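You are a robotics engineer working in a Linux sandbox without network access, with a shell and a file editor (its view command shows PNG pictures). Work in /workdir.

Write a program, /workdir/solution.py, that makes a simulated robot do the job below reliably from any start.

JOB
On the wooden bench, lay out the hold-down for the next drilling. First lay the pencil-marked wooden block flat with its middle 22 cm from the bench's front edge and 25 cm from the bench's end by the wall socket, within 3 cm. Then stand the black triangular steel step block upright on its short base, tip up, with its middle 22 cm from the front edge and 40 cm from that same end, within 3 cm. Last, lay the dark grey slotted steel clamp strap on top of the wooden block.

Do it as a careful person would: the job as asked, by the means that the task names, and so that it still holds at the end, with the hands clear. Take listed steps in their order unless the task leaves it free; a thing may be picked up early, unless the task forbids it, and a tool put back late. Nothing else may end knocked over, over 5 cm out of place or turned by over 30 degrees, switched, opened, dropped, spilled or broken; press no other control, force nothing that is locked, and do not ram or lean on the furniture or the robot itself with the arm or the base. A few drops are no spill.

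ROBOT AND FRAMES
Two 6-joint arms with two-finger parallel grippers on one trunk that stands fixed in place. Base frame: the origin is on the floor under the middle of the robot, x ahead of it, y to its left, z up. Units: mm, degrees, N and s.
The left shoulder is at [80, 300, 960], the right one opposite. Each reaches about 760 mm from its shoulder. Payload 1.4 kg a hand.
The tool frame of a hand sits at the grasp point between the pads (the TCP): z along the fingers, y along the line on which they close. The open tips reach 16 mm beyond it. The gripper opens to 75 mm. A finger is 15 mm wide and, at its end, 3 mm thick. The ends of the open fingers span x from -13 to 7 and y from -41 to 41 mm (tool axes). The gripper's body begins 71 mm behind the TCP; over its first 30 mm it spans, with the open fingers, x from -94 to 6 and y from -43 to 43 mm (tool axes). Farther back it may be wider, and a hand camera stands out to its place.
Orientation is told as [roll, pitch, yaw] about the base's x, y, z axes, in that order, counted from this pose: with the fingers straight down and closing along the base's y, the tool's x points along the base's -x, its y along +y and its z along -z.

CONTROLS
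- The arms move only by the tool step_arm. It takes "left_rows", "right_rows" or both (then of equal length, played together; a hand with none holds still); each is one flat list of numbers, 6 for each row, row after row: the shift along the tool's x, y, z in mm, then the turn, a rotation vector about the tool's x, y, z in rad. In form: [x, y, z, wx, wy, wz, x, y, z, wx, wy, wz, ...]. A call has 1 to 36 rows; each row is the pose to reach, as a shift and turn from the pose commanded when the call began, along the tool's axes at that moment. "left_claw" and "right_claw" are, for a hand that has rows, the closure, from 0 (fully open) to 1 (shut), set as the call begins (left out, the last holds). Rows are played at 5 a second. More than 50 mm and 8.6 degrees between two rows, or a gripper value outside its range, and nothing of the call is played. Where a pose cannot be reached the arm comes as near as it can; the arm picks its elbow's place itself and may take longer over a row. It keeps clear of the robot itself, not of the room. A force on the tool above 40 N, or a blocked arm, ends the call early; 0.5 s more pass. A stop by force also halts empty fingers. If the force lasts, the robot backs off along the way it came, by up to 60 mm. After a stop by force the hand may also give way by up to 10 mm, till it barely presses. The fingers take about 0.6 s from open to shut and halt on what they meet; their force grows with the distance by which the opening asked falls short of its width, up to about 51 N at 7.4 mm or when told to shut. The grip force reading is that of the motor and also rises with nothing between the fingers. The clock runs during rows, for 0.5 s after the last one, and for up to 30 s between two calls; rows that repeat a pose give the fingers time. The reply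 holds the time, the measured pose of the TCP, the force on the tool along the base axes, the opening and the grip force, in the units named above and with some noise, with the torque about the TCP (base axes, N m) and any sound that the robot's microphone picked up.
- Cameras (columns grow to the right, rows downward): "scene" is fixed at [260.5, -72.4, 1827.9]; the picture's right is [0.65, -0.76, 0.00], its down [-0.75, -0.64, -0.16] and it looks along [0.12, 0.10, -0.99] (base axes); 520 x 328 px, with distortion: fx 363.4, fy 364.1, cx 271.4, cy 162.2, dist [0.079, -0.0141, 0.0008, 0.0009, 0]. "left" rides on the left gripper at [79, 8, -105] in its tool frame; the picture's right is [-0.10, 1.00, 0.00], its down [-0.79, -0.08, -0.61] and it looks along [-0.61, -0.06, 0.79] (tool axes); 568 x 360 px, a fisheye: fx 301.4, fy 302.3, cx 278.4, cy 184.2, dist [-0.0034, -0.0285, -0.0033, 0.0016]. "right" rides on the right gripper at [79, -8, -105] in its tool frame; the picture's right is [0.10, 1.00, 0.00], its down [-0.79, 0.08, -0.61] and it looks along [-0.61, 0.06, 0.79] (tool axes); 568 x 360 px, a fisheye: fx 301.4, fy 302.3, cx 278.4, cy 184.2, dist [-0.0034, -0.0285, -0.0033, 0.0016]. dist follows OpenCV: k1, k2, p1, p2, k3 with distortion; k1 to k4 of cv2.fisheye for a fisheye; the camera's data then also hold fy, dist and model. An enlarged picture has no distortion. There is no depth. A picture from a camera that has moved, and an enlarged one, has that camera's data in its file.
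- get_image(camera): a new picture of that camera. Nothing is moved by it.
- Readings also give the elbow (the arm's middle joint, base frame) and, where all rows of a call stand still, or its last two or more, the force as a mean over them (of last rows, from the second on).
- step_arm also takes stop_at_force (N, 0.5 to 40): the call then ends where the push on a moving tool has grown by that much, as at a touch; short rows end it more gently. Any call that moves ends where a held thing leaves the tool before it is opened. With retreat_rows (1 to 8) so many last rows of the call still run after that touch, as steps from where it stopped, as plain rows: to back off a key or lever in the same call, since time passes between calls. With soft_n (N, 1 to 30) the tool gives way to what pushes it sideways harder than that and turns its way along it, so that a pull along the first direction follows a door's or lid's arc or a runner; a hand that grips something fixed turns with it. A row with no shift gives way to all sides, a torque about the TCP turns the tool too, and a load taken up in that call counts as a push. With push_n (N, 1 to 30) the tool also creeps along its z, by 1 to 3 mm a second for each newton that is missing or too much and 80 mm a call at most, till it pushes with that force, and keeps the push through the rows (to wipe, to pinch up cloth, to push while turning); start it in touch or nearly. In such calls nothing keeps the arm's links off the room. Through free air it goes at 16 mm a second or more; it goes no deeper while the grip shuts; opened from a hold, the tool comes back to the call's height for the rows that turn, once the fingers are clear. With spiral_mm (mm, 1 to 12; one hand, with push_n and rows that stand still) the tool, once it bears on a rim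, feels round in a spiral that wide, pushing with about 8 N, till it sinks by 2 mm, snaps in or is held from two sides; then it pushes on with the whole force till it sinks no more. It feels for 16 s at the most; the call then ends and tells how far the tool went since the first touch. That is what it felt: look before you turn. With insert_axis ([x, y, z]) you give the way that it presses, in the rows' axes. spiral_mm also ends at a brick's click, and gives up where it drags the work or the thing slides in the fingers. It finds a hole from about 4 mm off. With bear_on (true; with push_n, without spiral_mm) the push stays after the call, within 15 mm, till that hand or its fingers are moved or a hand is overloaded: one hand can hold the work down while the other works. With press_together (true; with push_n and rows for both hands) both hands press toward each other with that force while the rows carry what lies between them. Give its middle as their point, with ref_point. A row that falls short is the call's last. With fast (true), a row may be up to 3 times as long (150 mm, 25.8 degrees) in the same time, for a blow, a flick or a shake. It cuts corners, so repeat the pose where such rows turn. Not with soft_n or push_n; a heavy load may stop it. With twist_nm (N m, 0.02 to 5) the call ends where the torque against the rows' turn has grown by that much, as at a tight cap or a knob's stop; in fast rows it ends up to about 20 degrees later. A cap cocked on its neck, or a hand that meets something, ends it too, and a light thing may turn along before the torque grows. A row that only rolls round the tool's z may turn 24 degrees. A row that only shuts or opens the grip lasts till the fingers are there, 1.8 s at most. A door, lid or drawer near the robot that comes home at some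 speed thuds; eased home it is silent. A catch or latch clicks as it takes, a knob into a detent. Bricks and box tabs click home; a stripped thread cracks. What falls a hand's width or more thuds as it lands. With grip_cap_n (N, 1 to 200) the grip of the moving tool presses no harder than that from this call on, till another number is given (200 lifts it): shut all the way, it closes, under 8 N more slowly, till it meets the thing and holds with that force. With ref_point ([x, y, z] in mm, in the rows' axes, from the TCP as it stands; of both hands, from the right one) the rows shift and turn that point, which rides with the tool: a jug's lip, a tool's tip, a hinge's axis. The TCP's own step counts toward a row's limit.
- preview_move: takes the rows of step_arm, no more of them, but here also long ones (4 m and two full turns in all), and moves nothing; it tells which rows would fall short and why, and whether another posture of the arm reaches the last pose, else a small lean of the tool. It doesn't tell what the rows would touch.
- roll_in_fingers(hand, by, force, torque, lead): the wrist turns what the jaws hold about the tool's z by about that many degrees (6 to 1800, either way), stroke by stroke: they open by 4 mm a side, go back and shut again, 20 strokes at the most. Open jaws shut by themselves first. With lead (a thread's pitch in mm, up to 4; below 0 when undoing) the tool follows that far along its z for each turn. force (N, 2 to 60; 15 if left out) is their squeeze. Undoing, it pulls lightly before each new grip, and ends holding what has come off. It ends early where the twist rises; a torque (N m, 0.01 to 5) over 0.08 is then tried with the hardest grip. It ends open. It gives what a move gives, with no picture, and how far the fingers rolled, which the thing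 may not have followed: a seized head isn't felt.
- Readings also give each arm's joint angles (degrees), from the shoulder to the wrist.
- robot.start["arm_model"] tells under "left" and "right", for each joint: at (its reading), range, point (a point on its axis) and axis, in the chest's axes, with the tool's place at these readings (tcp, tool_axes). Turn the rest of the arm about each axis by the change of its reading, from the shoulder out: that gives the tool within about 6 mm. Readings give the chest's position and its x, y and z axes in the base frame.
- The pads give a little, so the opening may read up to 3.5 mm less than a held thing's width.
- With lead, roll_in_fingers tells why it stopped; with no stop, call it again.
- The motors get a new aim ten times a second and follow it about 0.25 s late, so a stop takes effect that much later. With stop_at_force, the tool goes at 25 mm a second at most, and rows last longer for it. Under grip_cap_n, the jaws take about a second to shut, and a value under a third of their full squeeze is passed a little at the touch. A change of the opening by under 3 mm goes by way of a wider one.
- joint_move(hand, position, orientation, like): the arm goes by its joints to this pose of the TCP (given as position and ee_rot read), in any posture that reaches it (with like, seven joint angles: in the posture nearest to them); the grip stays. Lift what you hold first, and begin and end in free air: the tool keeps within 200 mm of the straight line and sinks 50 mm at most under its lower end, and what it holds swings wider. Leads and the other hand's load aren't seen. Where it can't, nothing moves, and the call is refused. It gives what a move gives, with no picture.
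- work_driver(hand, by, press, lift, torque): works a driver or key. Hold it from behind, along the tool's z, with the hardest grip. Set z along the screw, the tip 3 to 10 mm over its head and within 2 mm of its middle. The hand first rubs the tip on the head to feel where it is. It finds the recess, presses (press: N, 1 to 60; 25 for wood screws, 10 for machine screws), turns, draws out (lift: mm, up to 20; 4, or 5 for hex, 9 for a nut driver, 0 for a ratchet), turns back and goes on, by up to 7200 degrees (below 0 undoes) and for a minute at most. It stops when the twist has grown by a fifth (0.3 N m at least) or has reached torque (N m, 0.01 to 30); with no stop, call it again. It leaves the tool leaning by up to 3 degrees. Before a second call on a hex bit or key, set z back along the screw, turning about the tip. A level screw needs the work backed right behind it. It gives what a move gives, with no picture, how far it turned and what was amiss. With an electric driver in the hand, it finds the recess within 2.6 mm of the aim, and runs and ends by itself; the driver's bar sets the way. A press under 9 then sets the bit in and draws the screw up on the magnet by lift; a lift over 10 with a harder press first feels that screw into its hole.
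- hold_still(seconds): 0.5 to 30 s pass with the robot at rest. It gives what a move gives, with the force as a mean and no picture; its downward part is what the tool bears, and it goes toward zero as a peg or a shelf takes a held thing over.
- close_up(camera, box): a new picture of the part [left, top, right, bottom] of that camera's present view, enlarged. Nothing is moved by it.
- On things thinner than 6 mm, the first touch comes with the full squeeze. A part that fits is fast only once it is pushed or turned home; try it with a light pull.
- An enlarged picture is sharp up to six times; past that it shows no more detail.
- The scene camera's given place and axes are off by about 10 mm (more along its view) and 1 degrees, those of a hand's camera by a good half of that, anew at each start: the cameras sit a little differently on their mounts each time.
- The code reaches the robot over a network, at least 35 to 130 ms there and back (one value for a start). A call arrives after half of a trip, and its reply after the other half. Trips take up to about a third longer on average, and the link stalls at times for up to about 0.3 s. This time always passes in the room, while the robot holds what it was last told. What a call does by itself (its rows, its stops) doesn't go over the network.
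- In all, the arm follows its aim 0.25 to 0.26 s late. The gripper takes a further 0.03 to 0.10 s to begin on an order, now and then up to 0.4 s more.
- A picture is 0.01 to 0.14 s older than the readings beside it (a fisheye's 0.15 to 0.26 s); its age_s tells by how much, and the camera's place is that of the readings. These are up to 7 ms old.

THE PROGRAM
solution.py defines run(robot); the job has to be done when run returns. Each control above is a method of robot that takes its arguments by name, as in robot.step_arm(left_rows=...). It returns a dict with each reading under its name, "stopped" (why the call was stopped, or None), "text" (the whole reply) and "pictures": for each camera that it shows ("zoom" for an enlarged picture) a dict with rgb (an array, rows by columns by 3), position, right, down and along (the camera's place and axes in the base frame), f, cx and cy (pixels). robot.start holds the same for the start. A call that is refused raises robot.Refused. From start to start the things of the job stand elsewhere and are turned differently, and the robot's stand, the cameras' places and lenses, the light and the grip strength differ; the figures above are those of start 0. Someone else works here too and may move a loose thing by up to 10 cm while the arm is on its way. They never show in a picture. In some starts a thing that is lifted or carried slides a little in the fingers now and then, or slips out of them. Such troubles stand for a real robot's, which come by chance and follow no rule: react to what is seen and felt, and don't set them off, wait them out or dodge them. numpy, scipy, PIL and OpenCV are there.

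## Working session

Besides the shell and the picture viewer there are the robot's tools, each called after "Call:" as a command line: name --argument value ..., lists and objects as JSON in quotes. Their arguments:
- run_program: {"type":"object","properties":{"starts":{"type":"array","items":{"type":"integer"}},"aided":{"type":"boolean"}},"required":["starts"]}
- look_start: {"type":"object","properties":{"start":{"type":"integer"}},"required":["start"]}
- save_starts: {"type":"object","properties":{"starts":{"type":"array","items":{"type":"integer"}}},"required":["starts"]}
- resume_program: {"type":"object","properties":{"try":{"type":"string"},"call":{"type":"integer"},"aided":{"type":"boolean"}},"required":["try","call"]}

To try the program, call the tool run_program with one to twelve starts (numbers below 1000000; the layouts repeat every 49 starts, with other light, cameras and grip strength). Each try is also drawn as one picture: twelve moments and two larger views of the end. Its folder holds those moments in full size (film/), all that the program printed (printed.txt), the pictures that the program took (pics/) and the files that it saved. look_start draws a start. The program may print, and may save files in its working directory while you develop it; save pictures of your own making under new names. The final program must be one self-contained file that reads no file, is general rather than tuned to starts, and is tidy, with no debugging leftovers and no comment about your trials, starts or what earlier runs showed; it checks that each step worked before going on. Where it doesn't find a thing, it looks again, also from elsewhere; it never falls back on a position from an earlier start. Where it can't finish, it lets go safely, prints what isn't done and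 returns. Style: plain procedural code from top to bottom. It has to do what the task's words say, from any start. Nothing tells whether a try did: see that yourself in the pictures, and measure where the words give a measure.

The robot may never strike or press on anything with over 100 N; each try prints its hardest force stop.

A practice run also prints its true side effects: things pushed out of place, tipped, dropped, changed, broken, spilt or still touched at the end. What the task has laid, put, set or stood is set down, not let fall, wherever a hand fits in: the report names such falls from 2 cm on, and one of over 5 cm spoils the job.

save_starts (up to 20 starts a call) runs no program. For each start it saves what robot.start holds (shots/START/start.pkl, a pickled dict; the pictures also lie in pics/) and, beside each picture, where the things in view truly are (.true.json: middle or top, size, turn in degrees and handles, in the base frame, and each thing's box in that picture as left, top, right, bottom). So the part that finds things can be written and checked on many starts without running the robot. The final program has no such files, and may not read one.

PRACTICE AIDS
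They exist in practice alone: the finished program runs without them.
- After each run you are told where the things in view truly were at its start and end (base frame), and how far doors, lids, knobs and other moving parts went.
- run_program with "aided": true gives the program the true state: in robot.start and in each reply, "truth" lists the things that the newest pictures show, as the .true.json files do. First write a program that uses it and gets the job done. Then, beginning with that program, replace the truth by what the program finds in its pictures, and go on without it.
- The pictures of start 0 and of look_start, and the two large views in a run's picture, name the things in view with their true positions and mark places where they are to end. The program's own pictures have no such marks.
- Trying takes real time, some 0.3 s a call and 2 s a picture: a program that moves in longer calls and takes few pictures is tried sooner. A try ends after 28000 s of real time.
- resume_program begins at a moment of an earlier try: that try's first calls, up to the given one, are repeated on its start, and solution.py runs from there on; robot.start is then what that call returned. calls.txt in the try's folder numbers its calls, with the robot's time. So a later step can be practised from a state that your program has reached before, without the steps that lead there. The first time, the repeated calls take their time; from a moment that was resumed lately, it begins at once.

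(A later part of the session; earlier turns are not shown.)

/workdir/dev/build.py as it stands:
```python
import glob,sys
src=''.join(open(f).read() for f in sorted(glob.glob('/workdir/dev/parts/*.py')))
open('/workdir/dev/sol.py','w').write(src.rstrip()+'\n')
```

Call:
run_program --starts '[343,344,345,346,347,348,349,350,351,352,353,354]' --aided false

```text
start 343: the program ran to its end; ended at 265 s after 146 calls; force stops 0; side effects: none; picture: runs/034_start343/film.png
truly, at the start (base frame, mm): wooden block middle [464.0, 173.0, 909.0], turned 0.0 degrees; side bench top top [693.0, -450.0, 900.0], turned -90.0 degrees; steel step block middle [428.0, -37.0, 913.0], turned -176.0 degrees; steel clamp strap middle [415.0, -151.0, 910.0], turned -118.0 degrees; left side bench drawer middle [566.0, -121.0, 778.0], slid to 0.0 (shut 0.0, open 415.0); microfibre cloth middle [570.0, -508.0, 903.0], its own corners [[451.0, -642.0, 903.0], [694.0, -629.0, 904.0], [684.0, -383.0, 903.0], [440.0, -395.0, 904.0]], 100% lying open; spare cap screw middle [468.0, -690.0, 916.0], turned 0.0 degrees
truly, at the end (base frame, mm): wooden block middle [591.0, 50.0, 909.0], turned 6.0 degrees; side bench top top [693.0, -450.0, 900.0], turned -90.0 degrees; steel step block middle [586.0, -98.0, 942.0], turned 105.0 degrees; steel clamp strap middle [595.0, 50.0, 928.0], turned -84.0 degrees; spare cap screw middle [468.0, -690.0, 916.0], turned 0.0 degrees
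truly, parts that move: left side bench drawer slides from 0 (shut) to 415 (open) mm: 0 at the start, 0 to 0 on the way, 0 at the end; pack two catch turns from 0 (shut) to 9 (open) degrees: -0 at the start, -0 to -0 on the way, -0 at the end; g clamp screw turns from 5000 (shut) to 0 (open) degrees: -0 at the start, -0 to -0 on the way, -0 at the end; g clamp pad slides from -25 (shut) to 42 (open) mm: -0 at the start, -0 to -0 on the way, -0 at the end
Done: the block, the step block and the strap are in their places.

start 344: the program ran to its end; ended at 330 s after 161 calls; force stops 0; side effects: none; picture: runs/034_start344/film.png
truly, at the start (base frame, mm): wooden block middle [576.0, 277.0, 909.0], turned 0.0 degrees; side bench top top [743.0, -400.0, 900.0], turned -90.0 degrees; steel step block middle [478.0, 13.0, 913.0], turned -176.0 degrees; steel clamp strap middle [507.0, -242.0, 910.0], turned -126.0 degrees; microfibre cloth middle [620.0, -458.0, 903.0], its own corners [[501.0, -592.0, 903.0], [744.0, -579.0, 904.0], [734.0, -333.0, 903.0], [490.0, -345.0, 904.0]], 100% lying open; spare cap screw middle [518.0, -640.0, 916.0], turned 0.0 degrees; left side bench drawer middle [616.0, -71.0, 778.0], slid to 0.0 (shut 0.0, open 415.0)
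truly, at the end (base frame, mm): wooden block middle [644.0, 52.0, 909.0], turned -13.0 degrees; side bench top top [743.0, -400.0, 900.0], turned -90.0 degrees; steel step block middle [634.0, -94.0, 942.0], turned 93.0 degrees; steel clamp strap middle [639.0, 50.0, 928.0], turned -102.0 degrees; spare cap screw middle [518.0, -640.0, 916.0], turned 0.0 degrees
truly, parts that move: left side bench drawer slides from 0 (shut) to 415 (open) mm: 0 at the start, 0 to 0 on the way, 0 at the end; pack two catch turns from 0 (shut) to 9 (open) degrees: -0 at the start, -0 to -0 on the way, -0 at the end; g clamp screw turns from 5000 (shut) to 0 (open) degrees: -0 at the start, -0 to -0 on the way, -0 at the end; g clamp pad slides from -25 (shut) to 42 (open) mm: -0 at the start, -0 to -0 on the way, -0 at the end
Done: the block, the step block and the strap are in their places.

start 345: the program ran to its end; ended at 343 s after 170 calls; force stops 0; side effects: none; picture: runs/034_start345/film.png
truly, at the start (base frame, mm): wooden block middle [505.0, 312.0, 909.0], turned 0.0 degrees; side bench top top [693.0, -400.0, 900.0], turned -90.0 degrees; steel step block middle [428.0, 13.0, 913.0], turned -176.0 degrees; steel clamp strap middle [628.0, -230.0, 910.0], turned 75.0 degrees; microfibre cloth middle [570.0, -458.0, 903.0], its own corners [[451.0, -592.0, 903.0], [694.0, -579.0, 904.0], [684.0, -333.0, 903.0], [440.0, -345.0, 904.0]], 100% lying open; left side bench drawer middle [566.0, -71.0, 778.0], slid to 0.0 (shut 0.0, open 415.0); spare cap screw middle [468.0, -640.0, 916.0], turned 0.0 degrees
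truly, at the end (base frame, mm): wooden block middle [587.0, 97.0, 909.0], turned 6.0 degrees; side bench top top [693.0, -400.0, 900.0], turned -90.0 degrees; steel step block middle [585.0, -46.0, 942.0], turned 118.0 degrees; steel clamp strap middle [589.0, 94.0, 928.0], turned -84.0 degrees; spare cap screw middle [468.0, -640.0, 916.0], turned 0.0 degrees; microfibre cloth middle [570.0, -458.0, 903.0], its own corners [[451.0, -592.0, 903.0], [694.0, -579.0, 904.0], [684.0, -333.0, 903.0], [440.0, -345.0, 904.0]], 100% lying open
truly, parts that move: left side bench drawer slides from 0 (shut) to 415 (open) mm: 0 at the start, 0 to 0 on the way, 0 at the end; pack two catch turns from 0 (shut) to 9 (open) degrees: -0 at the start, -0 to -0 on the way, -0 at the end; g clamp screw turns from 5000 (shut) to 0 (open) degrees: -0 at the start, -0 to -0 on the way, -0 at the end; g clamp pad slides from -25 (shut) to 42 (open) mm: -0 at the start, -0 to -0 on the way, -0 at the end
Done: the block, the step block and the strap are in their places.

start 346: the program ran to its end; ended at 313 s after 154 calls; force stops 0; side effects: none; picture: runs/034_start346/film.png
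truly, at the start (base frame, mm): wooden block middle [482.0, 156.0, 909.0], turned 0.0 degrees; side bench top top [693.0, -500.0, 900.0], turned -90.0 degrees; steel step block middle [428.0, -87.0, 913.0], turned -176.0 degrees; steel clamp strap middle [653.0, -328.0, 910.0], turned 134.0 degrees; left side bench drawer middle [566.0, -171.0, 778.0], slid to 0.0 (shut 0.0, open 415.0); microfibre cloth middle [570.0, -558.0, 903.0], its own corners [[451.0, -692.0, 903.0], [694.0, -679.0, 904.0], [684.0, -433.0, 903.0], [440.0, -445.0, 904.0]], 100% lying open
truly, at the end (base frame, mm): wooden block middle [594.0, 2.0, 909.0], turned 0.0 degrees; side bench top top [693.0, -500.0, 900.0], turned -90.0 degrees; steel step block middle [589.0, -150.0, 942.0], turned 89.0 degrees; steel clamp strap middle [593.0, 3.0, 928.0], turned 91.0 degrees; spare cap screw middle [468.0, -740.0, 916.0], turned 0.0 degrees
truly, parts that move: left side bench drawer slides from 0 (shut) to 415 (open) mm: 0 at the start, 0 to 0 on the way, 0 at the end; pack two catch turns from 0 (shut) to 9 (open) degrees: -0 at the start, -0 to -0 on the way, -0 at the end; g clamp screw turns from 5000 (shut) to 0 (open) degrees: -0 at the start, -0 to -0 on the way, -0 at the end; g clamp pad slides from -25 (shut) to 42 (open) mm: -0 at the start, -0 to -0 on the way, -0 at the end
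Done: the block, the step block and the strap are in their places.

start 347: the program ran to its end; ended at 262 s after 137 calls; force stops 0; side effects: none; picture: runs/034_start347/film.png
truly, at the start (base frame, mm): wooden block middle [454.0, 205.0, 909.0], turned 0.0 degrees; side bench top top [693.0, -450.0, 900.0], turned -90.0 degrees; steel step block middle [428.0, -37.0, 913.0], turned -176.0 degrees; steel clamp strap middle [570.0, -226.0, 910.0], turned -57.0 degrees; left side bench drawer middle [566.0, -121.0, 778.0], slid to 0.0 (shut 0.0, open 415.0); microfibre cloth middle [570.0, -508.0, 903.0], its own corners [[451.0, -642.0, 903.0], [694.0, -629.0, 904.0], [684.0, -383.0, 903.0], [440.0, -395.0, 904.0]], 100% lying open
truly, at the end (base frame, mm): wooden block middle [590.0, 50.0, 909.0], turned 6.0 degrees; side bench top top [693.0, -450.0, 900.0], turned -90.0 degrees; steel step block middle [590.0, -103.0, 942.0], turned 120.0 degrees; steel clamp strap middle [589.0, 51.0, 928.0], turned -79.0 degrees; microfibre cloth middle [570.0, -508.0, 903.0], its own corners [[451.0, -642.0, 903.0], [694.0, -629.0, 904.0], [684.0, -383.0, 903.0], [440.0, -395.0, 904.0]], 100% lying open
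truly, parts that move: left side bench drawer slides from 0 (shut) to 415 (open) mm: 0 at the start, 0 to 0 on the way, 0 at the end; pack two catch turns from 0 (shut) to 9 (open) degrees: -0 at the start, -0 to -0 on the way, -0 at the end; g clamp screw turns from 5000 (shut) to 0 (open) degrees: -0 at the start, -0 to -0 on the way, -0 at the end
Done: the block, the step block and the strap are in their places.

start 348: the program ran to its end; ended at 295 s after 159 calls; force stops 0; side effects: none; picture: runs/034_start348/film.png
truly, at the start (base frame, mm): wooden block middle [467.0, 116.0, 909.0], turned 0.0 degrees; side bench top top [693.0, -450.0, 900.0], turned -90.0 degrees; steel step block middle [428.0, -37.0, 913.0], turned -176.0 degrees; steel clamp strap middle [487.0, -348.0, 910.0], turned -95.0 degrees; left side bench drawer middle [566.0, -121.0, 778.0], slid to 0.0 (shut 0.0, open 415.0); microfibre cloth middle [570.0, -508.0, 903.0], its own corners [[451.0, -642.0, 903.0], [694.0, -629.0, 904.0], [684.0, -383.0, 903.0], [440.0, -395.0, 904.0]], 100% lying open
truly, at the end (base frame, mm): wooden block middle [590.0, 43.0, 909.0], turned -1.0 degrees; side bench top top [693.0, -450.0, 900.0], turned -90.0 degrees; steel step block middle [585.0, -104.0, 942.0], turned 125.0 degrees; steel clamp strap middle [581.0, 49.0, 928.0], turned -86.0 degrees; microfibre cloth middle [570.0, -508.0, 903.0], its own corners [[451.0, -642.0, 903.0], [694.0, -629.0, 904.0], [684.0, -383.0, 903.0], [440.0, -395.0, 904.0]], 100% lying open
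truly, parts that move: left side bench drawer slides from 0 (shut) to 415 (open) mm: 0 at the start, 0 to 0 on the way, 0 at the end; pack two catch turns from 0 (shut) to 9 (open) degrees: -0 at the start, -0 to -0 on the way, -0 at the end; g clamp screw turns from 5000 (shut) to 0 (open) degrees: -0 at the start, -0 to -0 on the way, -0 at the end; g clamp pad slides from -25 (shut) to 42 (open) mm: -0 at the start, -0 to -0 on the way, -0 at the end
Trouble: stopped in row 4 (left hand): the held thing left the tool; the commanded pose is now the measured one
Trouble: stopped in row 2 (right hand): the held thing left the tool; the commanded pose is now the measured one
Done: the block, the step block and the strap are in their places.

start 349: the program ran to its end; ended at 404 s after 205 calls; force stops 0; side effects: none; picture: runs/034_start349/film.png
truly, at the start (base frame, mm): wooden block middle [477.0, 163.0, 909.0], turned 0.0 degrees; side bench top top [693.0, -400.0, 900.0], turned -90.0 degrees; steel step block middle [428.0, 13.0, 913.0], turned -176.0 degrees; steel clamp strap middle [503.0, -179.0, 910.0], turned 143.0 degrees; microfibre cloth middle [570.0, -458.0, 903.0], its own corners [[451.0, -592.0, 903.0], [694.0, -579.0, 904.0], [684.0, -333.0, 903.0], [440.0, -345.0, 904.0]], 100% lying open; left side bench drawer middle [566.0, -71.0, 778.0], slid to 0.0 (shut 0.0, open 415.0); spare cap screw middle [468.0, -640.0, 916.0], turned 0.0 degrees
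truly, at the end (base frame, mm): wooden block middle [593.0, 101.0, 909.0], turned 5.0 degrees; side bench top top [693.0, -400.0, 900.0], turned -90.0 degrees; steel step block middle [586.0, -49.0, 942.0], turned 130.0 degrees; steel clamp strap middle [591.0, 97.0, 928.0], turned 94.0 degrees; spare cap screw middle [468.0, -640.0, 916.0], turned 0.0 degrees; microfibre cloth middle [570.0, -458.0, 903.0], its own corners [[451.0, -592.0, 903.0], [694.0, -579.0, 904.0], [684.0, -333.0, 903.0], [440.0, -345.0, 904.0]], 100% lying open
truly, parts that move: left side bench drawer slides from 0 (shut) to 415 (open) mm: 0 at the start, 0 to 0 on the way, 0 at the end; pack two catch turns from 0 (shut) to 9 (open) degrees: -0 at the start, -0 to -0 on the way, -0 at the end; g clamp screw turns from 5000 (shut) to 0 (open) degrees: -0 at the start, -0 to -0 on the way, -0 at the end; g clamp pad slides from -25 (shut) to 42 (open) mm: -0 at the start, -0 to -0 on the way, -0 at the end
Trouble: the wooden block is no longer where it was
Trouble: stopped in row 7 (left hand): the held thing left the tool; the commanded pose is now the measured one
Done: the block, the step block and the strap are in their places.

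start 350: the program ran to its end; ended at 283 s after 153 calls; force stops 0; side effects: none; picture: runs/034_start350/film.png
truly, at the start (base frame, mm): wooden block middle [548.0, 147.0, 909.0], turned 0.0 degrees; side bench top top [743.0, -500.0, 900.0], turned -90.0 degrees; steel step block middle [478.0, -87.0, 913.0], turned -176.0 degrees; steel clamp strap middle [567.0, -345.0, 910.0], turned -150.0 degrees; left side bench drawer middle [616.0, -171.0, 778.0], slid to 0.0 (shut 0.0, open 415.0); microfibre cloth middle [620.0, -558.0, 903.0], its own corners [[501.0, -692.0, 903.0], [744.0, -679.0, 904.0], [734.0, -433.0, 903.0], [490.0, -445.0, 904.0]], 100% lying open
truly, at the end (base frame, mm): wooden block middle [639.0, -2.0, 909.0], turned -12.0 degrees; side bench top top [743.0, -500.0, 900.0], turned -90.0 degrees; steel step block middle [639.0, -151.0, 942.0], turned 69.0 degrees; steel clamp strap middle [622.0, 6.0, 928.0], turned -87.0 degrees
truly, parts that move: left side bench drawer slides from 0 (shut) to 415 (open) mm: 0 at the start, 0 to 0 on the way, 0 at the end; pack two catch turns from 0 (shut) to 9 (open) degrees: -0 at the start, -0 to -0 on the way, -0 at the end; g clamp screw turns from 5000 (shut) to 0 (open) degrees: -0 at the start, -0 to -0 on the way, -0 at the end; g clamp pad slides from -25 (shut) to 42 (open) mm: -0 at the start, -0 to -0 on the way, -0 at the end
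Done: the block, the step block and the strap are in their places.

start 351: the program ran to its end; ended at 404 s after 216 calls; force stops 0; side effects: none; picture: runs/034_start351/film.png
truly, at the start (base frame, mm): wooden block middle [547.0, 231.0, 909.0], turned 0.0 degrees; side bench top top [743.0, -500.0, 900.0], turned -90.0 degrees; steel step block middle [478.0, -87.0, 913.0], turned -176.0 degrees; steel clamp strap middle [472.0, -206.0, 910.0], turned 176.0 degrees; left side bench drawer middle [616.0, -171.0, 778.0], slid to 0.0 (shut 0.0, open 415.0); microfibre cloth middle [620.0, -558.0, 903.0], its own corners [[501.0, -692.0, 903.0], [744.0, -679.0, 904.0], [734.0, -433.0, 903.0], [490.0, -445.0, 904.0]], 100% lying open
truly, at the end (base frame, mm): wooden block middle [638.0, -2.0, 909.0], turned -11.0 degrees; side bench top top [743.0, -500.0, 900.0], turned -90.0 degrees; steel step block middle [640.0, -153.0, 942.0], turned 127.0 degrees; steel clamp strap middle [634.0, -7.0, 928.0], turned -106.0 degrees
truly, parts that move: left side bench drawer slides from 0 (shut) to 415 (open) mm: 0 at the start, 0 to 0 on the way, 0 at the end; pack two catch turns from 0 (shut) to 9 (open) degrees: -0 at the start, -0 to -0 on the way, -0 at the end; g clamp screw turns from 5000 (shut) to 0 (open) degrees: -0 at the start, -0 to -0 on the way, -0 at the end; g clamp pad slides from -25 (shut) to 42 (open) mm: -0 at the start, -0 to -0 on the way, -0 at the end
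Trouble: the step block is no longer where it was
Done: the block, the step block and the strap are in their places.

start 352: the program ran to its end; ended at 362 s after 187 calls; force stops 0; side effects: none; picture: runs/034_start352/film.png
truly, at the start (base frame, mm): wooden block middle [517.0, 20.0, 909.0], turned 0.0 degrees; side bench top top [693.0, -500.0, 900.0], turned -90.0 degrees; steel step block middle [428.0, -87.0, 913.0], turned -176.0 degrees; steel clamp strap middle [535.0, -205.0, 910.0], turned -90.0 degrees; left side bench drawer middle [566.0, -171.0, 778.0], slid to 0.0 (shut 0.0, open 415.0); microfibre cloth middle [570.0, -558.0, 903.0], its own corners [[451.0, -692.0, 903.0], [694.0, -679.0, 904.0], [684.0, -433.0, 903.0], [440.0, -445.0, 904.0]], 100% lying open
truly, at the end (base frame, mm): wooden block middle [589.0, 1.0, 909.0], turned 6.0 degrees; side bench top top [693.0, -500.0, 900.0], turned -90.0 degrees; steel step block middle [585.0, -149.0, 942.0], turned 92.0 degrees; steel clamp strap middle [597.0, 3.0, 928.0], turned -84.0 degrees
truly, parts that move: left side bench drawer slides from 0 (shut) to 415 (open) mm: 0 at the start, 0 to 0 on the way, 0 at the end; pack two catch turns from 0 (shut) to 9 (open) degrees: -0 at the start, -0 to -0 on the way, -0 at the end; g clamp screw turns from 5000 (shut) to 0 (open) degrees: -0 at the start, -0 to -0 on the way, -0 at the end; g clamp pad slides from -25 (shut) to 42 (open) mm: -0 at the start, -0 to -0 on the way, -0 at the end
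Done: the block, the step block and the strap are in their places.

start 353: the program ran to its end; ended at 335 s after 179 calls; force stops 0; side effects: none; picture: runs/034_start353/film.png
truly, at the start (base frame, mm): wooden block middle [463.0, 170.0, 909.0], turned 0.0 degrees; side bench top top [693.0, -400.0, 900.0], turned -90.0 degrees; steel step block middle [428.0, 13.0, 913.0], turned -176.0 degrees; steel clamp strap middle [458.0, -217.0, 910.0], turned 72.0 degrees; microfibre cloth middle [570.0, -458.0, 903.0], its own corners [[451.0, -592.0, 903.0], [694.0, -579.0, 904.0], [684.0, -333.0, 903.0], [440.0, -345.0, 904.0]], 100% lying open; left side bench drawer middle [566.0, -71.0, 778.0], slid to 0.0 (shut 0.0, open 415.0); spare cap screw middle [468.0, -640.0, 916.0], turned 0.0 degrees
truly, at the end (base frame, mm): wooden block middle [588.0, 101.0, 909.0], turned 6.0 degrees; side bench top top [693.0, -400.0, 900.0], turned -90.0 degrees; steel step block middle [585.0, -48.0, 942.0], turned 118.0 degrees; steel clamp strap middle [592.0, 98.0, 928.0], turned -84.0 degrees; spare cap screw middle [468.0, -640.0, 916.0], turned 0.0 degrees; microfibre cloth middle [570.0, -458.0, 903.0], its own corners [[451.0, -592.0, 903.0], [694.0, -579.0, 904.0], [684.0, -333.0, 903.0], [440.0, -345.0, 904.0]], 100% lying open
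truly, parts that move: left side bench drawer slides from 0 (shut) to 415 (open) mm: 0 at the start, 0 to 0 on the way, 0 at the end; pack two catch turns from 0 (shut) to 9 (open) degrees: -0 at the start, -0 to -0 on the way, -0 at the end; g clamp screw turns from 5000 (shut) to 0 (open) degrees: -0 at the start, -0 to -0 on the way, -0 at the end; g clamp pad slides from -25 (shut) to 42 (open) mm: -0 at the start, -0 to -0 on the way, -0 at the end
Done: the block, the step block and the strap are in their places.

start 354: the program ran to its end; ended at 275 s after 137 calls; force stops 0; side effects: none; picture: runs/034_start354/film.png
truly, at the start (base frame, mm): wooden block middle [336.0, 146.0, 909.0], turned 45.0 degrees; side bench top top [950.0, -182.0, 900.0], turned -45.0 degrees; steel step block middle [471.0, -77.0, 913.0], turned -131.0 degrees; steel clamp strap middle [548.0, -114.0, 910.0], turned 117.0 degrees; battery charger cord middle [701.0, 428.0, 936.0]; left side bench drawer middle [628.0, -39.0, 778.0], slid to 0.0 (shut 0.0, open 415.0); pack two catch middle [695.0, 200.0, 973.0], turned to -0.0 degrees (shut 0.0, open 9.0); battery charger middle [720.0, 225.0, 929.0], turned -45.0 degrees; drill battery middle [734.0, 239.0, 975.0], turned -45.0 degrees
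truly, at the end (base frame, mm): wooden block middle [520.0, 96.0, 909.0], turned 20.0 degrees; side bench top top [950.0, -182.0, 900.0], turned -45.0 degrees; steel step block middle [625.0, -11.0, 942.0], turned -97.0 degrees; steel clamp strap middle [525.0, 98.0, 928.0], turned 110.0 degrees
truly, parts that move: left side bench drawer slides from 0 (shut) to 415 (open) mm: 0 at the start, 0 to 0 on the way, 0 at the end; pack two catch turns from 0 (shut) to 9 (open) degrees: -0 at the start, -0 to -0 on the way, -0 at the end; g clamp screw turns from 5000 (shut) to 0 (open) degrees: -0 at the start, -0 to -0 on the way, -0 at the end; g clamp pad slides from -25 (shut) to 42 (open) mm: -0 at the start, -0 to -0 on the way, -0 at the end
Done: the block, the step block and the strap are in their places.
```

View /workdir/runs/034_start344/film.png

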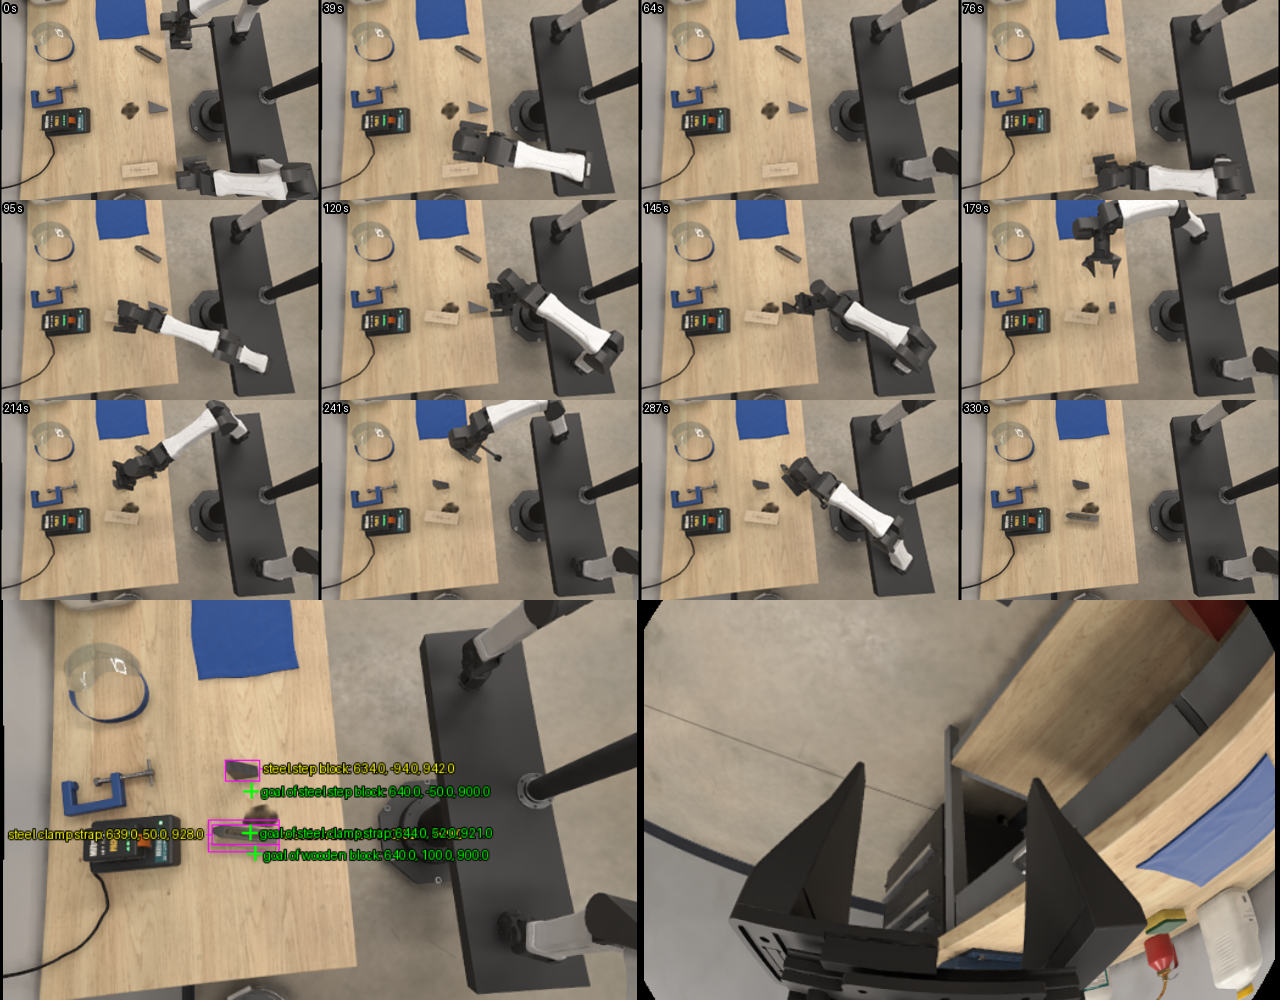

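```bash
cd /workdir; ls runs/034_start344/pics | head -30; sed -n 200,520p solution.py
```

```text
000_left.json
000_left.png
000_right.json
000_right.png
000_scene.json
000_scene.png
012_zoom.json
012_zoom.png
013_zoom.json
013_zoom.png
014_zoom.json
014_zoom.png
015_zoom.json
015_zoom.png
016_zoom.json
016_zoom.png
017_zoom.json
017_zoom.png
021_left.json
021_left.png
027_right.json
027_right.png
033_left.json
033_left.png
038_left.json
038_left.png
057_zoom.json
057_zoom.png
058_zoom.json
058_zoom.png


def plane_grid(corner, shape, spacing=1.0, height=TOP):
    x, y = np.meshgrid(*(corner[i] + spacing * np.arange(shape[i]) for i in (0, 1)), indexing="ij")
    return np.stack([x, y, np.full_like(x, height)], -1)


def onto_plane(eye, points, height=TOP):
    """Where the lines from the eye through the points meet a level plane (x, y)."""
    rays = points - eye
    return eye[:2] + rays[..., :2] * (height - eye[2]) / np.minimum(rays[..., 2:], -1e-3)


def resample(image, pixels):
    pixels = pixels.astype(np.float32)
    return cv2.remap(image, pixels[..., 0], pixels[..., 1], cv2.INTER_LINEAR,
                     borderMode=cv2.BORDER_REPLICATE)


def blur(image, sigma):
    return cv2.GaussianBlur(np.asarray(image, np.float32), (0, 0), sigma)


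def top_view(views):
    """Pictures from one place, joined into one that looks straight down from there."""
    grid = plane_grid(MAP_CORNER, MAP_SHAPE)
    total, weights = np.zeros(MAP_SHAPE + (3,), np.float32), np.zeros(MAP_SHAPE, np.float32)
    for view in views:
        pixels = project(view, grid)
        weight = np.clip(border_distance(view, pixels) - 2, 0, 30).astype(np.float32)
        total += resample(view["rgb"], pixels) * weight[..., None]
        weights += weight
    eye = views[0]["pose"][:3, 3]
    return {"rgb": total / np.maximum(weights, 1e-6)[..., None], "seen": weights > 3,
            "pose": shift(*eye) @ turn("z", 90) @ turn("x", 180), "f": eye[2] - TOP,
            "cx": eye[1] - MAP_CORNER[1], "cy": eye[0] - MAP_CORNER[0]}


def brightness(rgb):
    return np.log(rgb @ np.float32([0.5, 0.3, 0.2]) + 10)


def warmth(rgb):
    return np.log((rgb[..., 0] + 4) / (rgb[..., 2] + 4))


def woodiness(rgb):
    """The bench is both brighter and warmer than the floor, the steel and the hands."""
    return brightness(rgb) + 3 * warmth(rgb)


def shows(view, pixels, margin):
    """Which of the pixels hold a part of the picture."""
    inside = border_distance(view, pixels) > margin
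    if "seen" in view:
        inside &= map_coordinates(view["seen"], np.moveaxis(pixels, -1, 0)[::-1], order=0)
    return inside


# ---------------------------------------------------------------- the bench

# The bench is a pose whose origin is its front corner by the wall socket, the left one as seen
# from the front; x runs into the bench, and y along the front edge, away from the bench.
WORK_DEPTH = 360                                 # how far into the bench things are looked for


def on_bench(bench, points):
    """The distances of points from the front edge and from the socket's end."""
    offset = np.asarray(points)[..., :2] - bench[:2, 3]
    return offset @ bench[:2, 0], -offset @ bench[:2, 1]


def bench_point(bench, depth, along):
    return (bench @ shift(depth, -along, 0))[..., :2, 3]


def bench_middle(top):
    """A point well inside the bench top, and the heading across its grain, away from the robot."""
    score = np.where(top["seen"], blur(brightness(top["rgb"]) + warmth(top["rgb"]), 6), -1)
    inner = cv2.erode(score, np.ones((31, 31)))
    wood = inner > np.percentile(inner[top["seen"]], 75)
    light = blur(np.log(top["rgb"][..., 2] + 10), 1.5)
    wide = inner > np.median(inner[wood]) - 0.2
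    slope = (np.gradient(light, axis=0) + 1j * np.gradient(light, axis=1))[wide]
    capped = slope / np.maximum(abs(slope), np.percentile(abs(slope), 90) + 1e-6)
    return (np.median(np.argwhere(wood), 0) + MAP_CORNER,
            np.degrees(np.angle((capped ** 2).sum())) / 2)


def find_rim(view, inside, outward, reach, sideways, shortest, beyond, least):
    """The first long, straight rim of the bench top on the way from a point inside toward the
    heading outward. At each of the distances beyond it, of which the first must be in sight, the
    picture must differ from the bench by the least contrast.

    Gives a point on the rim and the heading across it, or None.
    """
    smooth = blur(view["rgb"], 1)
    images = brightness(smooth), 2 * warmth(smooth)
    out, side = np.meshgrid(np.arange(float(reach)), np.arange(*sideways, 4.0), indexing="ij")
    rows = reach - max(beyond)
    angles, lengths, sharpness, middles = outward + np.arange(-4.5, 4.6, 0.25), [], [], []
    for angle in angles:
        points = apply(shift(*inside, TOP) @ turn("z", angle), np.stack([out, side, 0 * out], -1))
        pixels = project(view, points)
        seen = shows(view, pixels, 3)
        strips = np.array([resample(image, pixels) for image in images])
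        near, *far = ((strips[:, :rows] - strips[:, past:rows + past]).max(0)
                      for past in (4, *beyond))
        on_rim = (near > 0.08) & (np.min(far, 0) > least) & seen[:rows] & seen[beyond[0]:][:rows]
        lengths.append(4 * on_rim.sum(1))
        sharpness.append((np.minimum(near, 0.6) * on_rim).sum(1))
        middles.append((side[0] * on_rim).sum(1) / np.maximum(on_rim.sum(1), 1))
    long_enough = np.array(lengths) >= max(shortest, 0.65 * np.max(lengths))
    if not long_enough.any():
        return None
    first = np.flatnonzero(long_enough.any(0))[0]
    sharpness = (np.array(sharpness) * long_enough)[:, :first + 14]
    best, row = np.unravel_index(sharpness.argmax(), sharpness.shape)
    frame = shift(*inside, TOP) @ turn("z", angles[best])
    return (frame @ (row + 2, middles[best][row], 0, 1))[:2], angles[best]


def find_corner(view, front, start, reach):
    """The bench's pose, if its end shows within reach from the start along the front rim. What
    lies past the end must be unlike the bench, and wider than any of the things."""
    rim = find_rim(view, bench_point(front, 0, start), heading(front[:3, 1]), reach,
                   (-400, -10), 150, (45, 65), 0.15)
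    if rim is None:
        return None
    normal = turn("z", rim[1])[:2, 0]
    return front @ shift(0, normal @ (rim[0] - front[:2, 3]) / (normal @ front[:2, 1]), 0)


def find_bench(top):
    """The bench's pose, and whether its end shows; if not, that is put far away."""
    middle, inward = bench_middle(top)
    start = middle + 60 * turn("z", inward)[:2, 0]
    rim = find_rim(top, start, inward + 180, 520, (-450, 450), 280, (5,), 0.08)
    if rim is None:
        raise Trouble("the bench's front edge is not to be seen")
    front = shift(*rim[0], TOP) @ turn("z", rim[1] + 180)
    bench = find_corner(top, front, 0, 720)
    return (front @ shift(0, 1000, 0), False) if bench is None else (bench, True)


# ---------------------------------------------------------------- finding the things

def solid(points, mass, weight, rests, pencil=(), slot=()):
    """A convex thing: corners about its middle, centre of mass, weight, the ways in which it
    can rest (the usual one first), and the lines on its face."""
    hull = ConvexHull(np.array(points, float))
    edges = [(hull.points[np.intersect1d(hull.simplices[i], hull.simplices[j])],
              hull.equations[[i, j], :3])
             for i, beside in enumerate(hull.neighbors) for j in beside
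             if i < j and hull.equations[i, :3] @ hull.equations[j, :3] < 0.9999]
    outline = np.vstack([np.linspace(*ends, int(length(ends[1] - ends[0]) / 12) + 2)
                         for ends, _ in edges])
    return SimpleNamespace(corners=hull.points, faces=np.unique(hull.equations.round(4), axis=0),
                           edges=edges, outline=outline, mass=np.array(mass, float),
                           weight=weight, rests=rests, pencil=pencil, slot=slot)


FLAT, FLIPPED, ON_BACK = (turn("x", angle) for angle in (0, 180, 90))
UPRIGHT, ON_SLOPE = turn("y", -90), turn("x", -90) @ turn("z", 30)
SHAPES = {
    WOOD: solid([(x, y, z) for x in (-75, 75) for y in (-25, 25) for z in (-9, 9)],
                (0, 0, 0), 0.7, [FLAT, FLIPPED],
                pencil=[(-42, 2.4, 44, -1.6), (-36, -11, -36, 13), (0, -12, 0, 12),
                        (36, -13, 36, 11), (10, 8.5, 25, -11), (9.5, -10.5, 27, 7.5)]),
    STEP: solid([(x, y, z) for x, y in ((-42, -28), (42, -28), (42, -19.5), (-42, 29))
                 for z in (-12.5, 12.5)],
                (-10, -8.5, 0), 5.3, [FLAT, FLIPPED, UPRIGHT, ON_BACK, ON_SLOPE]),
    STRAP: solid([(x, side * y, z) for side in (-1, 1) for x, y, z in (
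                     (-72, 13.5, 10), (-72, 13.5, 5), (-60, 13.5, -10), (52, 13.5, -10),
                     (72, 6, -10), (72, 6, 0), (52, 13.5, 8), (46, 13.5, 10))],
                 (-5, 0, 0), 3.9, [FLAT, FLIPPED],
                 slot=[(-35, 3), (-29, 7), (36, 7), (42, 3), (42, -3), (36, -7), (-29, -7),
                       (-35, -3)]),
}


def resting(name, rest, x, y, yaw, floor=TOP):
    """The pose of a thing that rests in the given way with its middle over x, y."""
    height = floor - apply(rest, SHAPES[name].corners)[:, 2].min()
    return shift(x, y, height) @ turn("z", yaw) @ rest


def is_far(eye):
    return eye[2] > TOP + 600


def visible_edges(name, pose, eye):
    """The edges that show from the eye, in the thing's own frame.

    Each is (start, end, a direction to its darker side or None for a dark line, weight).
    """
    shape, by_top = SHAPES[name], name == WOOD and is_far(eye)
    eye, edges = apply(inverse(pose), eye[None])[0], []
    for (start, end), normals in shape.edges:
        facing = normals @ (eye - start) > 0
        if by_top:
            if (facing & (normals @ pose[2, :3] > 0.7)).any():
                edges.append((start, end, normals[np.argmin(normals @ pose[2, :3])], 1.0))
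        elif facing[0] != facing[1]:
            edges.append((start, end, shape.mass - start, 1.0))
    z = shape.corners[:, 2].max() * np.sign(eye[2])
    if abs(eye[1]) < 0.55 * abs(eye[2]) and abs(eye[0]) < 2 * abs(eye[2]):
        for a, b in zip(shape.slot, shape.slot[1:] + shape.slot[:1]):
            start, end = np.r_[a, z], np.r_[b, z]
            into_metal = np.cross((0, 0, 1), end - start)
            if into_metal @ (eye - start) > 0:
                edges.append((start, end, into_metal, 0.7))
    if by_top and eye[2] > 0:
        edges += [(np.r_[line[:2], z], np.r_[line[2:], z], None, 0.7) for line in shape.pencil]
    return edges


def probes(name, pose, eye, reach, spacing):
    """Pairs of points astride the thing's edges, a dark and a bright one, in its own frame."""
    own_eye = apply(inverse(pose), eye[None])[0]
    dark, bright, weights = [], [], []
    for start, end, darker, weight in visible_edges(name, pose, eye):
        ray = unit(start - own_eye)
        span = length(np.cross(end - start, ray))
        count = int(span / spacing) + 1
        points = start + (end - start) * ((np.arange(count) + 0.5) / count)[:, None]
        across = unit(np.cross(end - start, ray)) * reach
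        if darker is None:
            pairs = [(points, points + 1.5 * across), (points, points - 1.5 * across)]
        else:
            across *= np.sign(across @ darker)
            pairs = [(points + across, points - across)]
        for darker_points, brighter_points in pairs:
            dark.append(darker_points)
            bright.append(brighter_points)
            weights.append(weight * span / count / length(points - own_eye, axis=1))
    return np.vstack(dark), np.vstack(bright), np.concatenate(weights)


def contrast_image(view, name, sigma):
    """The picture in grey, scaled so that a clear edge of the thing is a step of 1.

    Steel is darker and less warm than the bench. From afar, the wooden block's top is brighter
    than its rim; from near by, in the hand's shadow, the whole block is less yellow than the bench.
    """
    rgb = blur(view["rgb"], max(sigma, 0.6))
    if name != WOOD:
        return woodiness(rgb) / 0.25
    if is_far(view["pose"][:3, 3]):
        return brightness(rgb) / 0.1
    return np.log((rgb[..., 1] + 4) / (rgb[..., 2] + 4)) / 0.03


def edge_match(view, light, pose, pairs):
    """How well the picture shows the thing's edges at the pose (up to 1)."""
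    dark, bright, weights = pairs
    pixels = project(view, apply(pose, np.vstack([dark, bright])))
    values = map_coordinates(light, pixels.T[::-1], order=1, mode="nearest").reshape(2, -1)
    usable = weights * shows(view, pixels, 0).reshape(2, -1).all(0)
    contrast = np.tanh(values[1] - values[0])
    return usable @ contrast / max(usable.sum(), 0.5 * weights.sum())


def fit_pose(view, name, pose_of, steps, loath=0.0):
    """Fit the numbers that pose_of turns into a pose; gives the match and that pose.

    The numbers start at 0, and loath tells how loath they are to leave it.
    """
    eye, values = view["pose"][:3, 3], np.zeros(len(steps))
    pixel = length(pose_of(values)[:3, 3] - eye) / view["f"]
    for reach in (3.0, 1.3):
        reach = max(reach, 1.2 * pixel)
        light = contrast_image(view, name, 0.4 * reach / pixel)
        pairs = probes(name, pose_of(values), eye, reach, 3)
        simplex = values + np.vstack([np.zeros(len(steps)), np.diag(steps)]) * reach / 3
        values = minimize(lambda v: loath * v @ v - edge_match(view, light, pose_of(v), pairs),
                          values, method="Nelder-Mead",
                          options={"initial_simplex": simplex, "xatol": 0.05, "fatol": 1e-3}).x
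    return edge_match(view, light, pose_of(values), pairs), pose_of(values)


def coolness(view, name, pose):
    """How much less warm than the bench the picture is inside the thing's outline."""
    pixels = project(view, apply(pose, 0.75 * SHAPES[name].outline))
    pixels = pixels[shows(view, pixels, 0)]
    if not len(pixels):
        return np.inf
    coarse = cv2.resize(view["rgb"], None, fx=0.125, fy=0.125, interpolation=cv2.INTER_AREA)
    inside = resample(view["rgb"], pixels[None])
    return np.percentile(warmth(coarse), 92) - np.median(warmth(inside))


def fit_resting(view, name, pose, loath=0.0):
    """Fit place and turn of a thing that rests at about the pose; the wrong colour is no match."""
    match, fitted = fit_pose(view, name, lambda v: nudged(pose, np.r_[v[:2], 0, 0, 0, v[2]]),
                             (3, 3, 3), loath)
    return match * (coolness(view, name, fitted) < (0.22 if name == WOOD else 0.62)), fitted


def scan(view, bench, name, rest, middle, half, floor, spacing):
    """Match the thing at every turn and place within half (x, y) of the middle.

    Gives the best poses, each at a place of its own.
    """
    eye, level = view["pose"][:3, 3], resting(name, rest, 0, 0, 0, floor)[2, 3]
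    inner, margin = (np.asarray(half) / spacing).astype(int), int(130 / spacing)
    grid = plane_grid(middle - (inner + margin) * spacing, 2 * (inner + margin) + 1, spacing, level)
    pixel = length(np.r_[middle, level] - eye) / view["f"]
    light = resample(contrast_image(view, name, 0.5 * spacing / pixel), project(view, grid))
    rows, columns = 2 * inner + 1
    best, best_yaw = np.full((rows, columns), -1.0), np.zeros((rows, columns))
    for yaw in range(0, 360, 4):
        pose = resting(name, rest, *middle, yaw, floor)
        dark, bright, weights = probes(name, pose, eye, 1.4 * spacing, 10)
        cells = [np.clip(np.rint((onto_plane(eye, apply(pose, points), level) - middle) / spacing)
                         + margin, 0, 2 * margin).astype(int) for points in (dark, bright)]
        total = np.zeros((rows, columns), np.float32)
        for (i, j), (k, m), weight in zip(*cells, np.float32(weights / weights.sum())):
            total += weight * np.clip(light[k:k + rows, m:m + columns]
                                      - light[i:i + rows, j:j + columns], -1, 1)
        best_yaw[total > best] = yaw
```

```bash
cd /workdir; grep -n "find_corner\|find_bench\|bench_seen\|def survey\|def scene_" solution.py; ls dev dev/parts; cat dev/t_pics.py; cat dev/mk.sh; cat runs/034_start344/calls.txt | head -40
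```

```text
322:def find_corner(view, front, start, reach):
333:def find_bench(top):
341:    bench = find_corner(top, front, 0, 720)
846:def scene_close_ups(job):
991:        job.bench, job.end_found = find_bench(top)
1011:                bench = find_corner(without_things(view, job.places), job.bench, along + 100, 470)
1022:def survey(job):
dev:
__pycache__
build.py
calls.py
dv.py
exp1.py
kin.py
mk.sh
mk_tops.py
mock0.py
mv.py
parts
reg.pkl
reg.py
reg2.py
shape.py
show.sh
sol.py
sub.py
t_bear.py
t_bench.py
t_c.py
t_c2.py
t_col.py
t_col2.py
t_corr.py
t_dist.py
t_end.py
t_end2.py
t_far.py
t_find.py
t_fing.py
t_fing2.py
t_force.py
t_hand.py
t_log.py
t_mc.py
t_mc2.py
t_mount.py
t_moved.py
t_osc.py
t_pics.py
t_pinch.py
t_plan.py
t_pre.py
t_reg.py
t_replay.py
t_sag.py
t_scale.py
t_st.py
t_st2.py
t_surv.py
t_top.py
t_topple.py
t_v.py
tail.py
tools_show.py
vis.py

dev/parts:
10_base.py
15_arm.py
20_cam.py
25_bench.py
30_things.py
35_hand_cam.py
40_move.py
50_look.py
60_plan.py
70_job.py
import sys,json,glob,re,os
from PIL import Image
import sol
from sol import *
np.set_printoptions(suppress=True,linewidth=200,precision=2)
def load(p):
    j=json.load(open(p[:-3]+'json'));j['rgb']=np.array(Image.open(p).convert('RGB'));return as_view(j)
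def groups(d):
    G=[];last=-9
    for p in sorted(glob.glob(d+'/pics/*_zoom.png')):
        n=int(os.path.basename(p)[:3])
        if n!=last+1:G.append([])
        G[-1].append(p);last=n
    return G
def first(d,verbose=True):
    views=[load(p) for p in groups(d)[0]]
    job=SimpleNamespace(scene_lift=0.,bench=None,places={},end_found=False)
    sol.scene_close_ups=lambda j:views
    bf=best_fit;log=[]
    def spy(j,v,n,g):
        r=bf(j,v,n,g);log.append((n[:5],round(r[0],2),r[1] is not None and r[1][:2,3].round().tolist()));return r
    sol.best_fit=spy;map_bench(job);sol.best_fit=bf
    return job,joined(job,views),log
if __name__=='__main__':
    job,top,log=first('../runs/'+sys.argv[1]);print(*log,sep='\n');print(job.bench[:2,3],job.end_found,job.scene_lift)
    cv2.imwrite('/tmp/a.png',top['rgb'][::-1,::-1,::-1].clip(0,255).astype(np.uint8))
#!/bin/bash
cd /workdir/dev; python build.py
if [ "$1" = final ]; then cp sol.py ../solution.py; else cat sol.py tail.py > ../solution.py; fi
python -c "import runpy;runpy.run_path('/workdir/solution.py')" && python -m pyflakes sol.py 2>/dev/null; wc -l sol.py
1 1.2 s step_arm
2 3.5 s step_arm
3 8.4 s step_arm
4 9.2 s joint_move
5 10.5 s step_arm
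6 12.8 s step_arm
7 17.6 s step_arm
8 18.5 s joint_move
9 20.2 s hold_still
10 20.3 s close_up
11 20.5 s close_up
12 20.6 s close_up
13 20.8 s close_up
14 20.9 s close_up
15 21.1 s close_up
16 39.5 s step_arm
17 40.6 s hold_still
18 40.8 s get_image
19 49.0 s step_arm
20 55.1 s step_arm
21 56.3 s hold_still
22 56.5 s get_image
23 64.3 s step_arm
24 70.1 s step_arm
25 71.3 s hold_still
26 71.4 s get_image
27 74.4 s step_arm
28 76.1 s step_arm
29 77.3 s hold_still
30 77.4 s get_image
31 79.5 s step_arm
32 81.5 s step_arm
33 83.3 s step_arm
34 88.2 s step_arm
35 89.2 s step_arm
36 91.1 s step_arm
37 92.9 s step_arm
38 94.8 s step_arm
39 97.1 s step_arm
40 98.7 s step_arm
```

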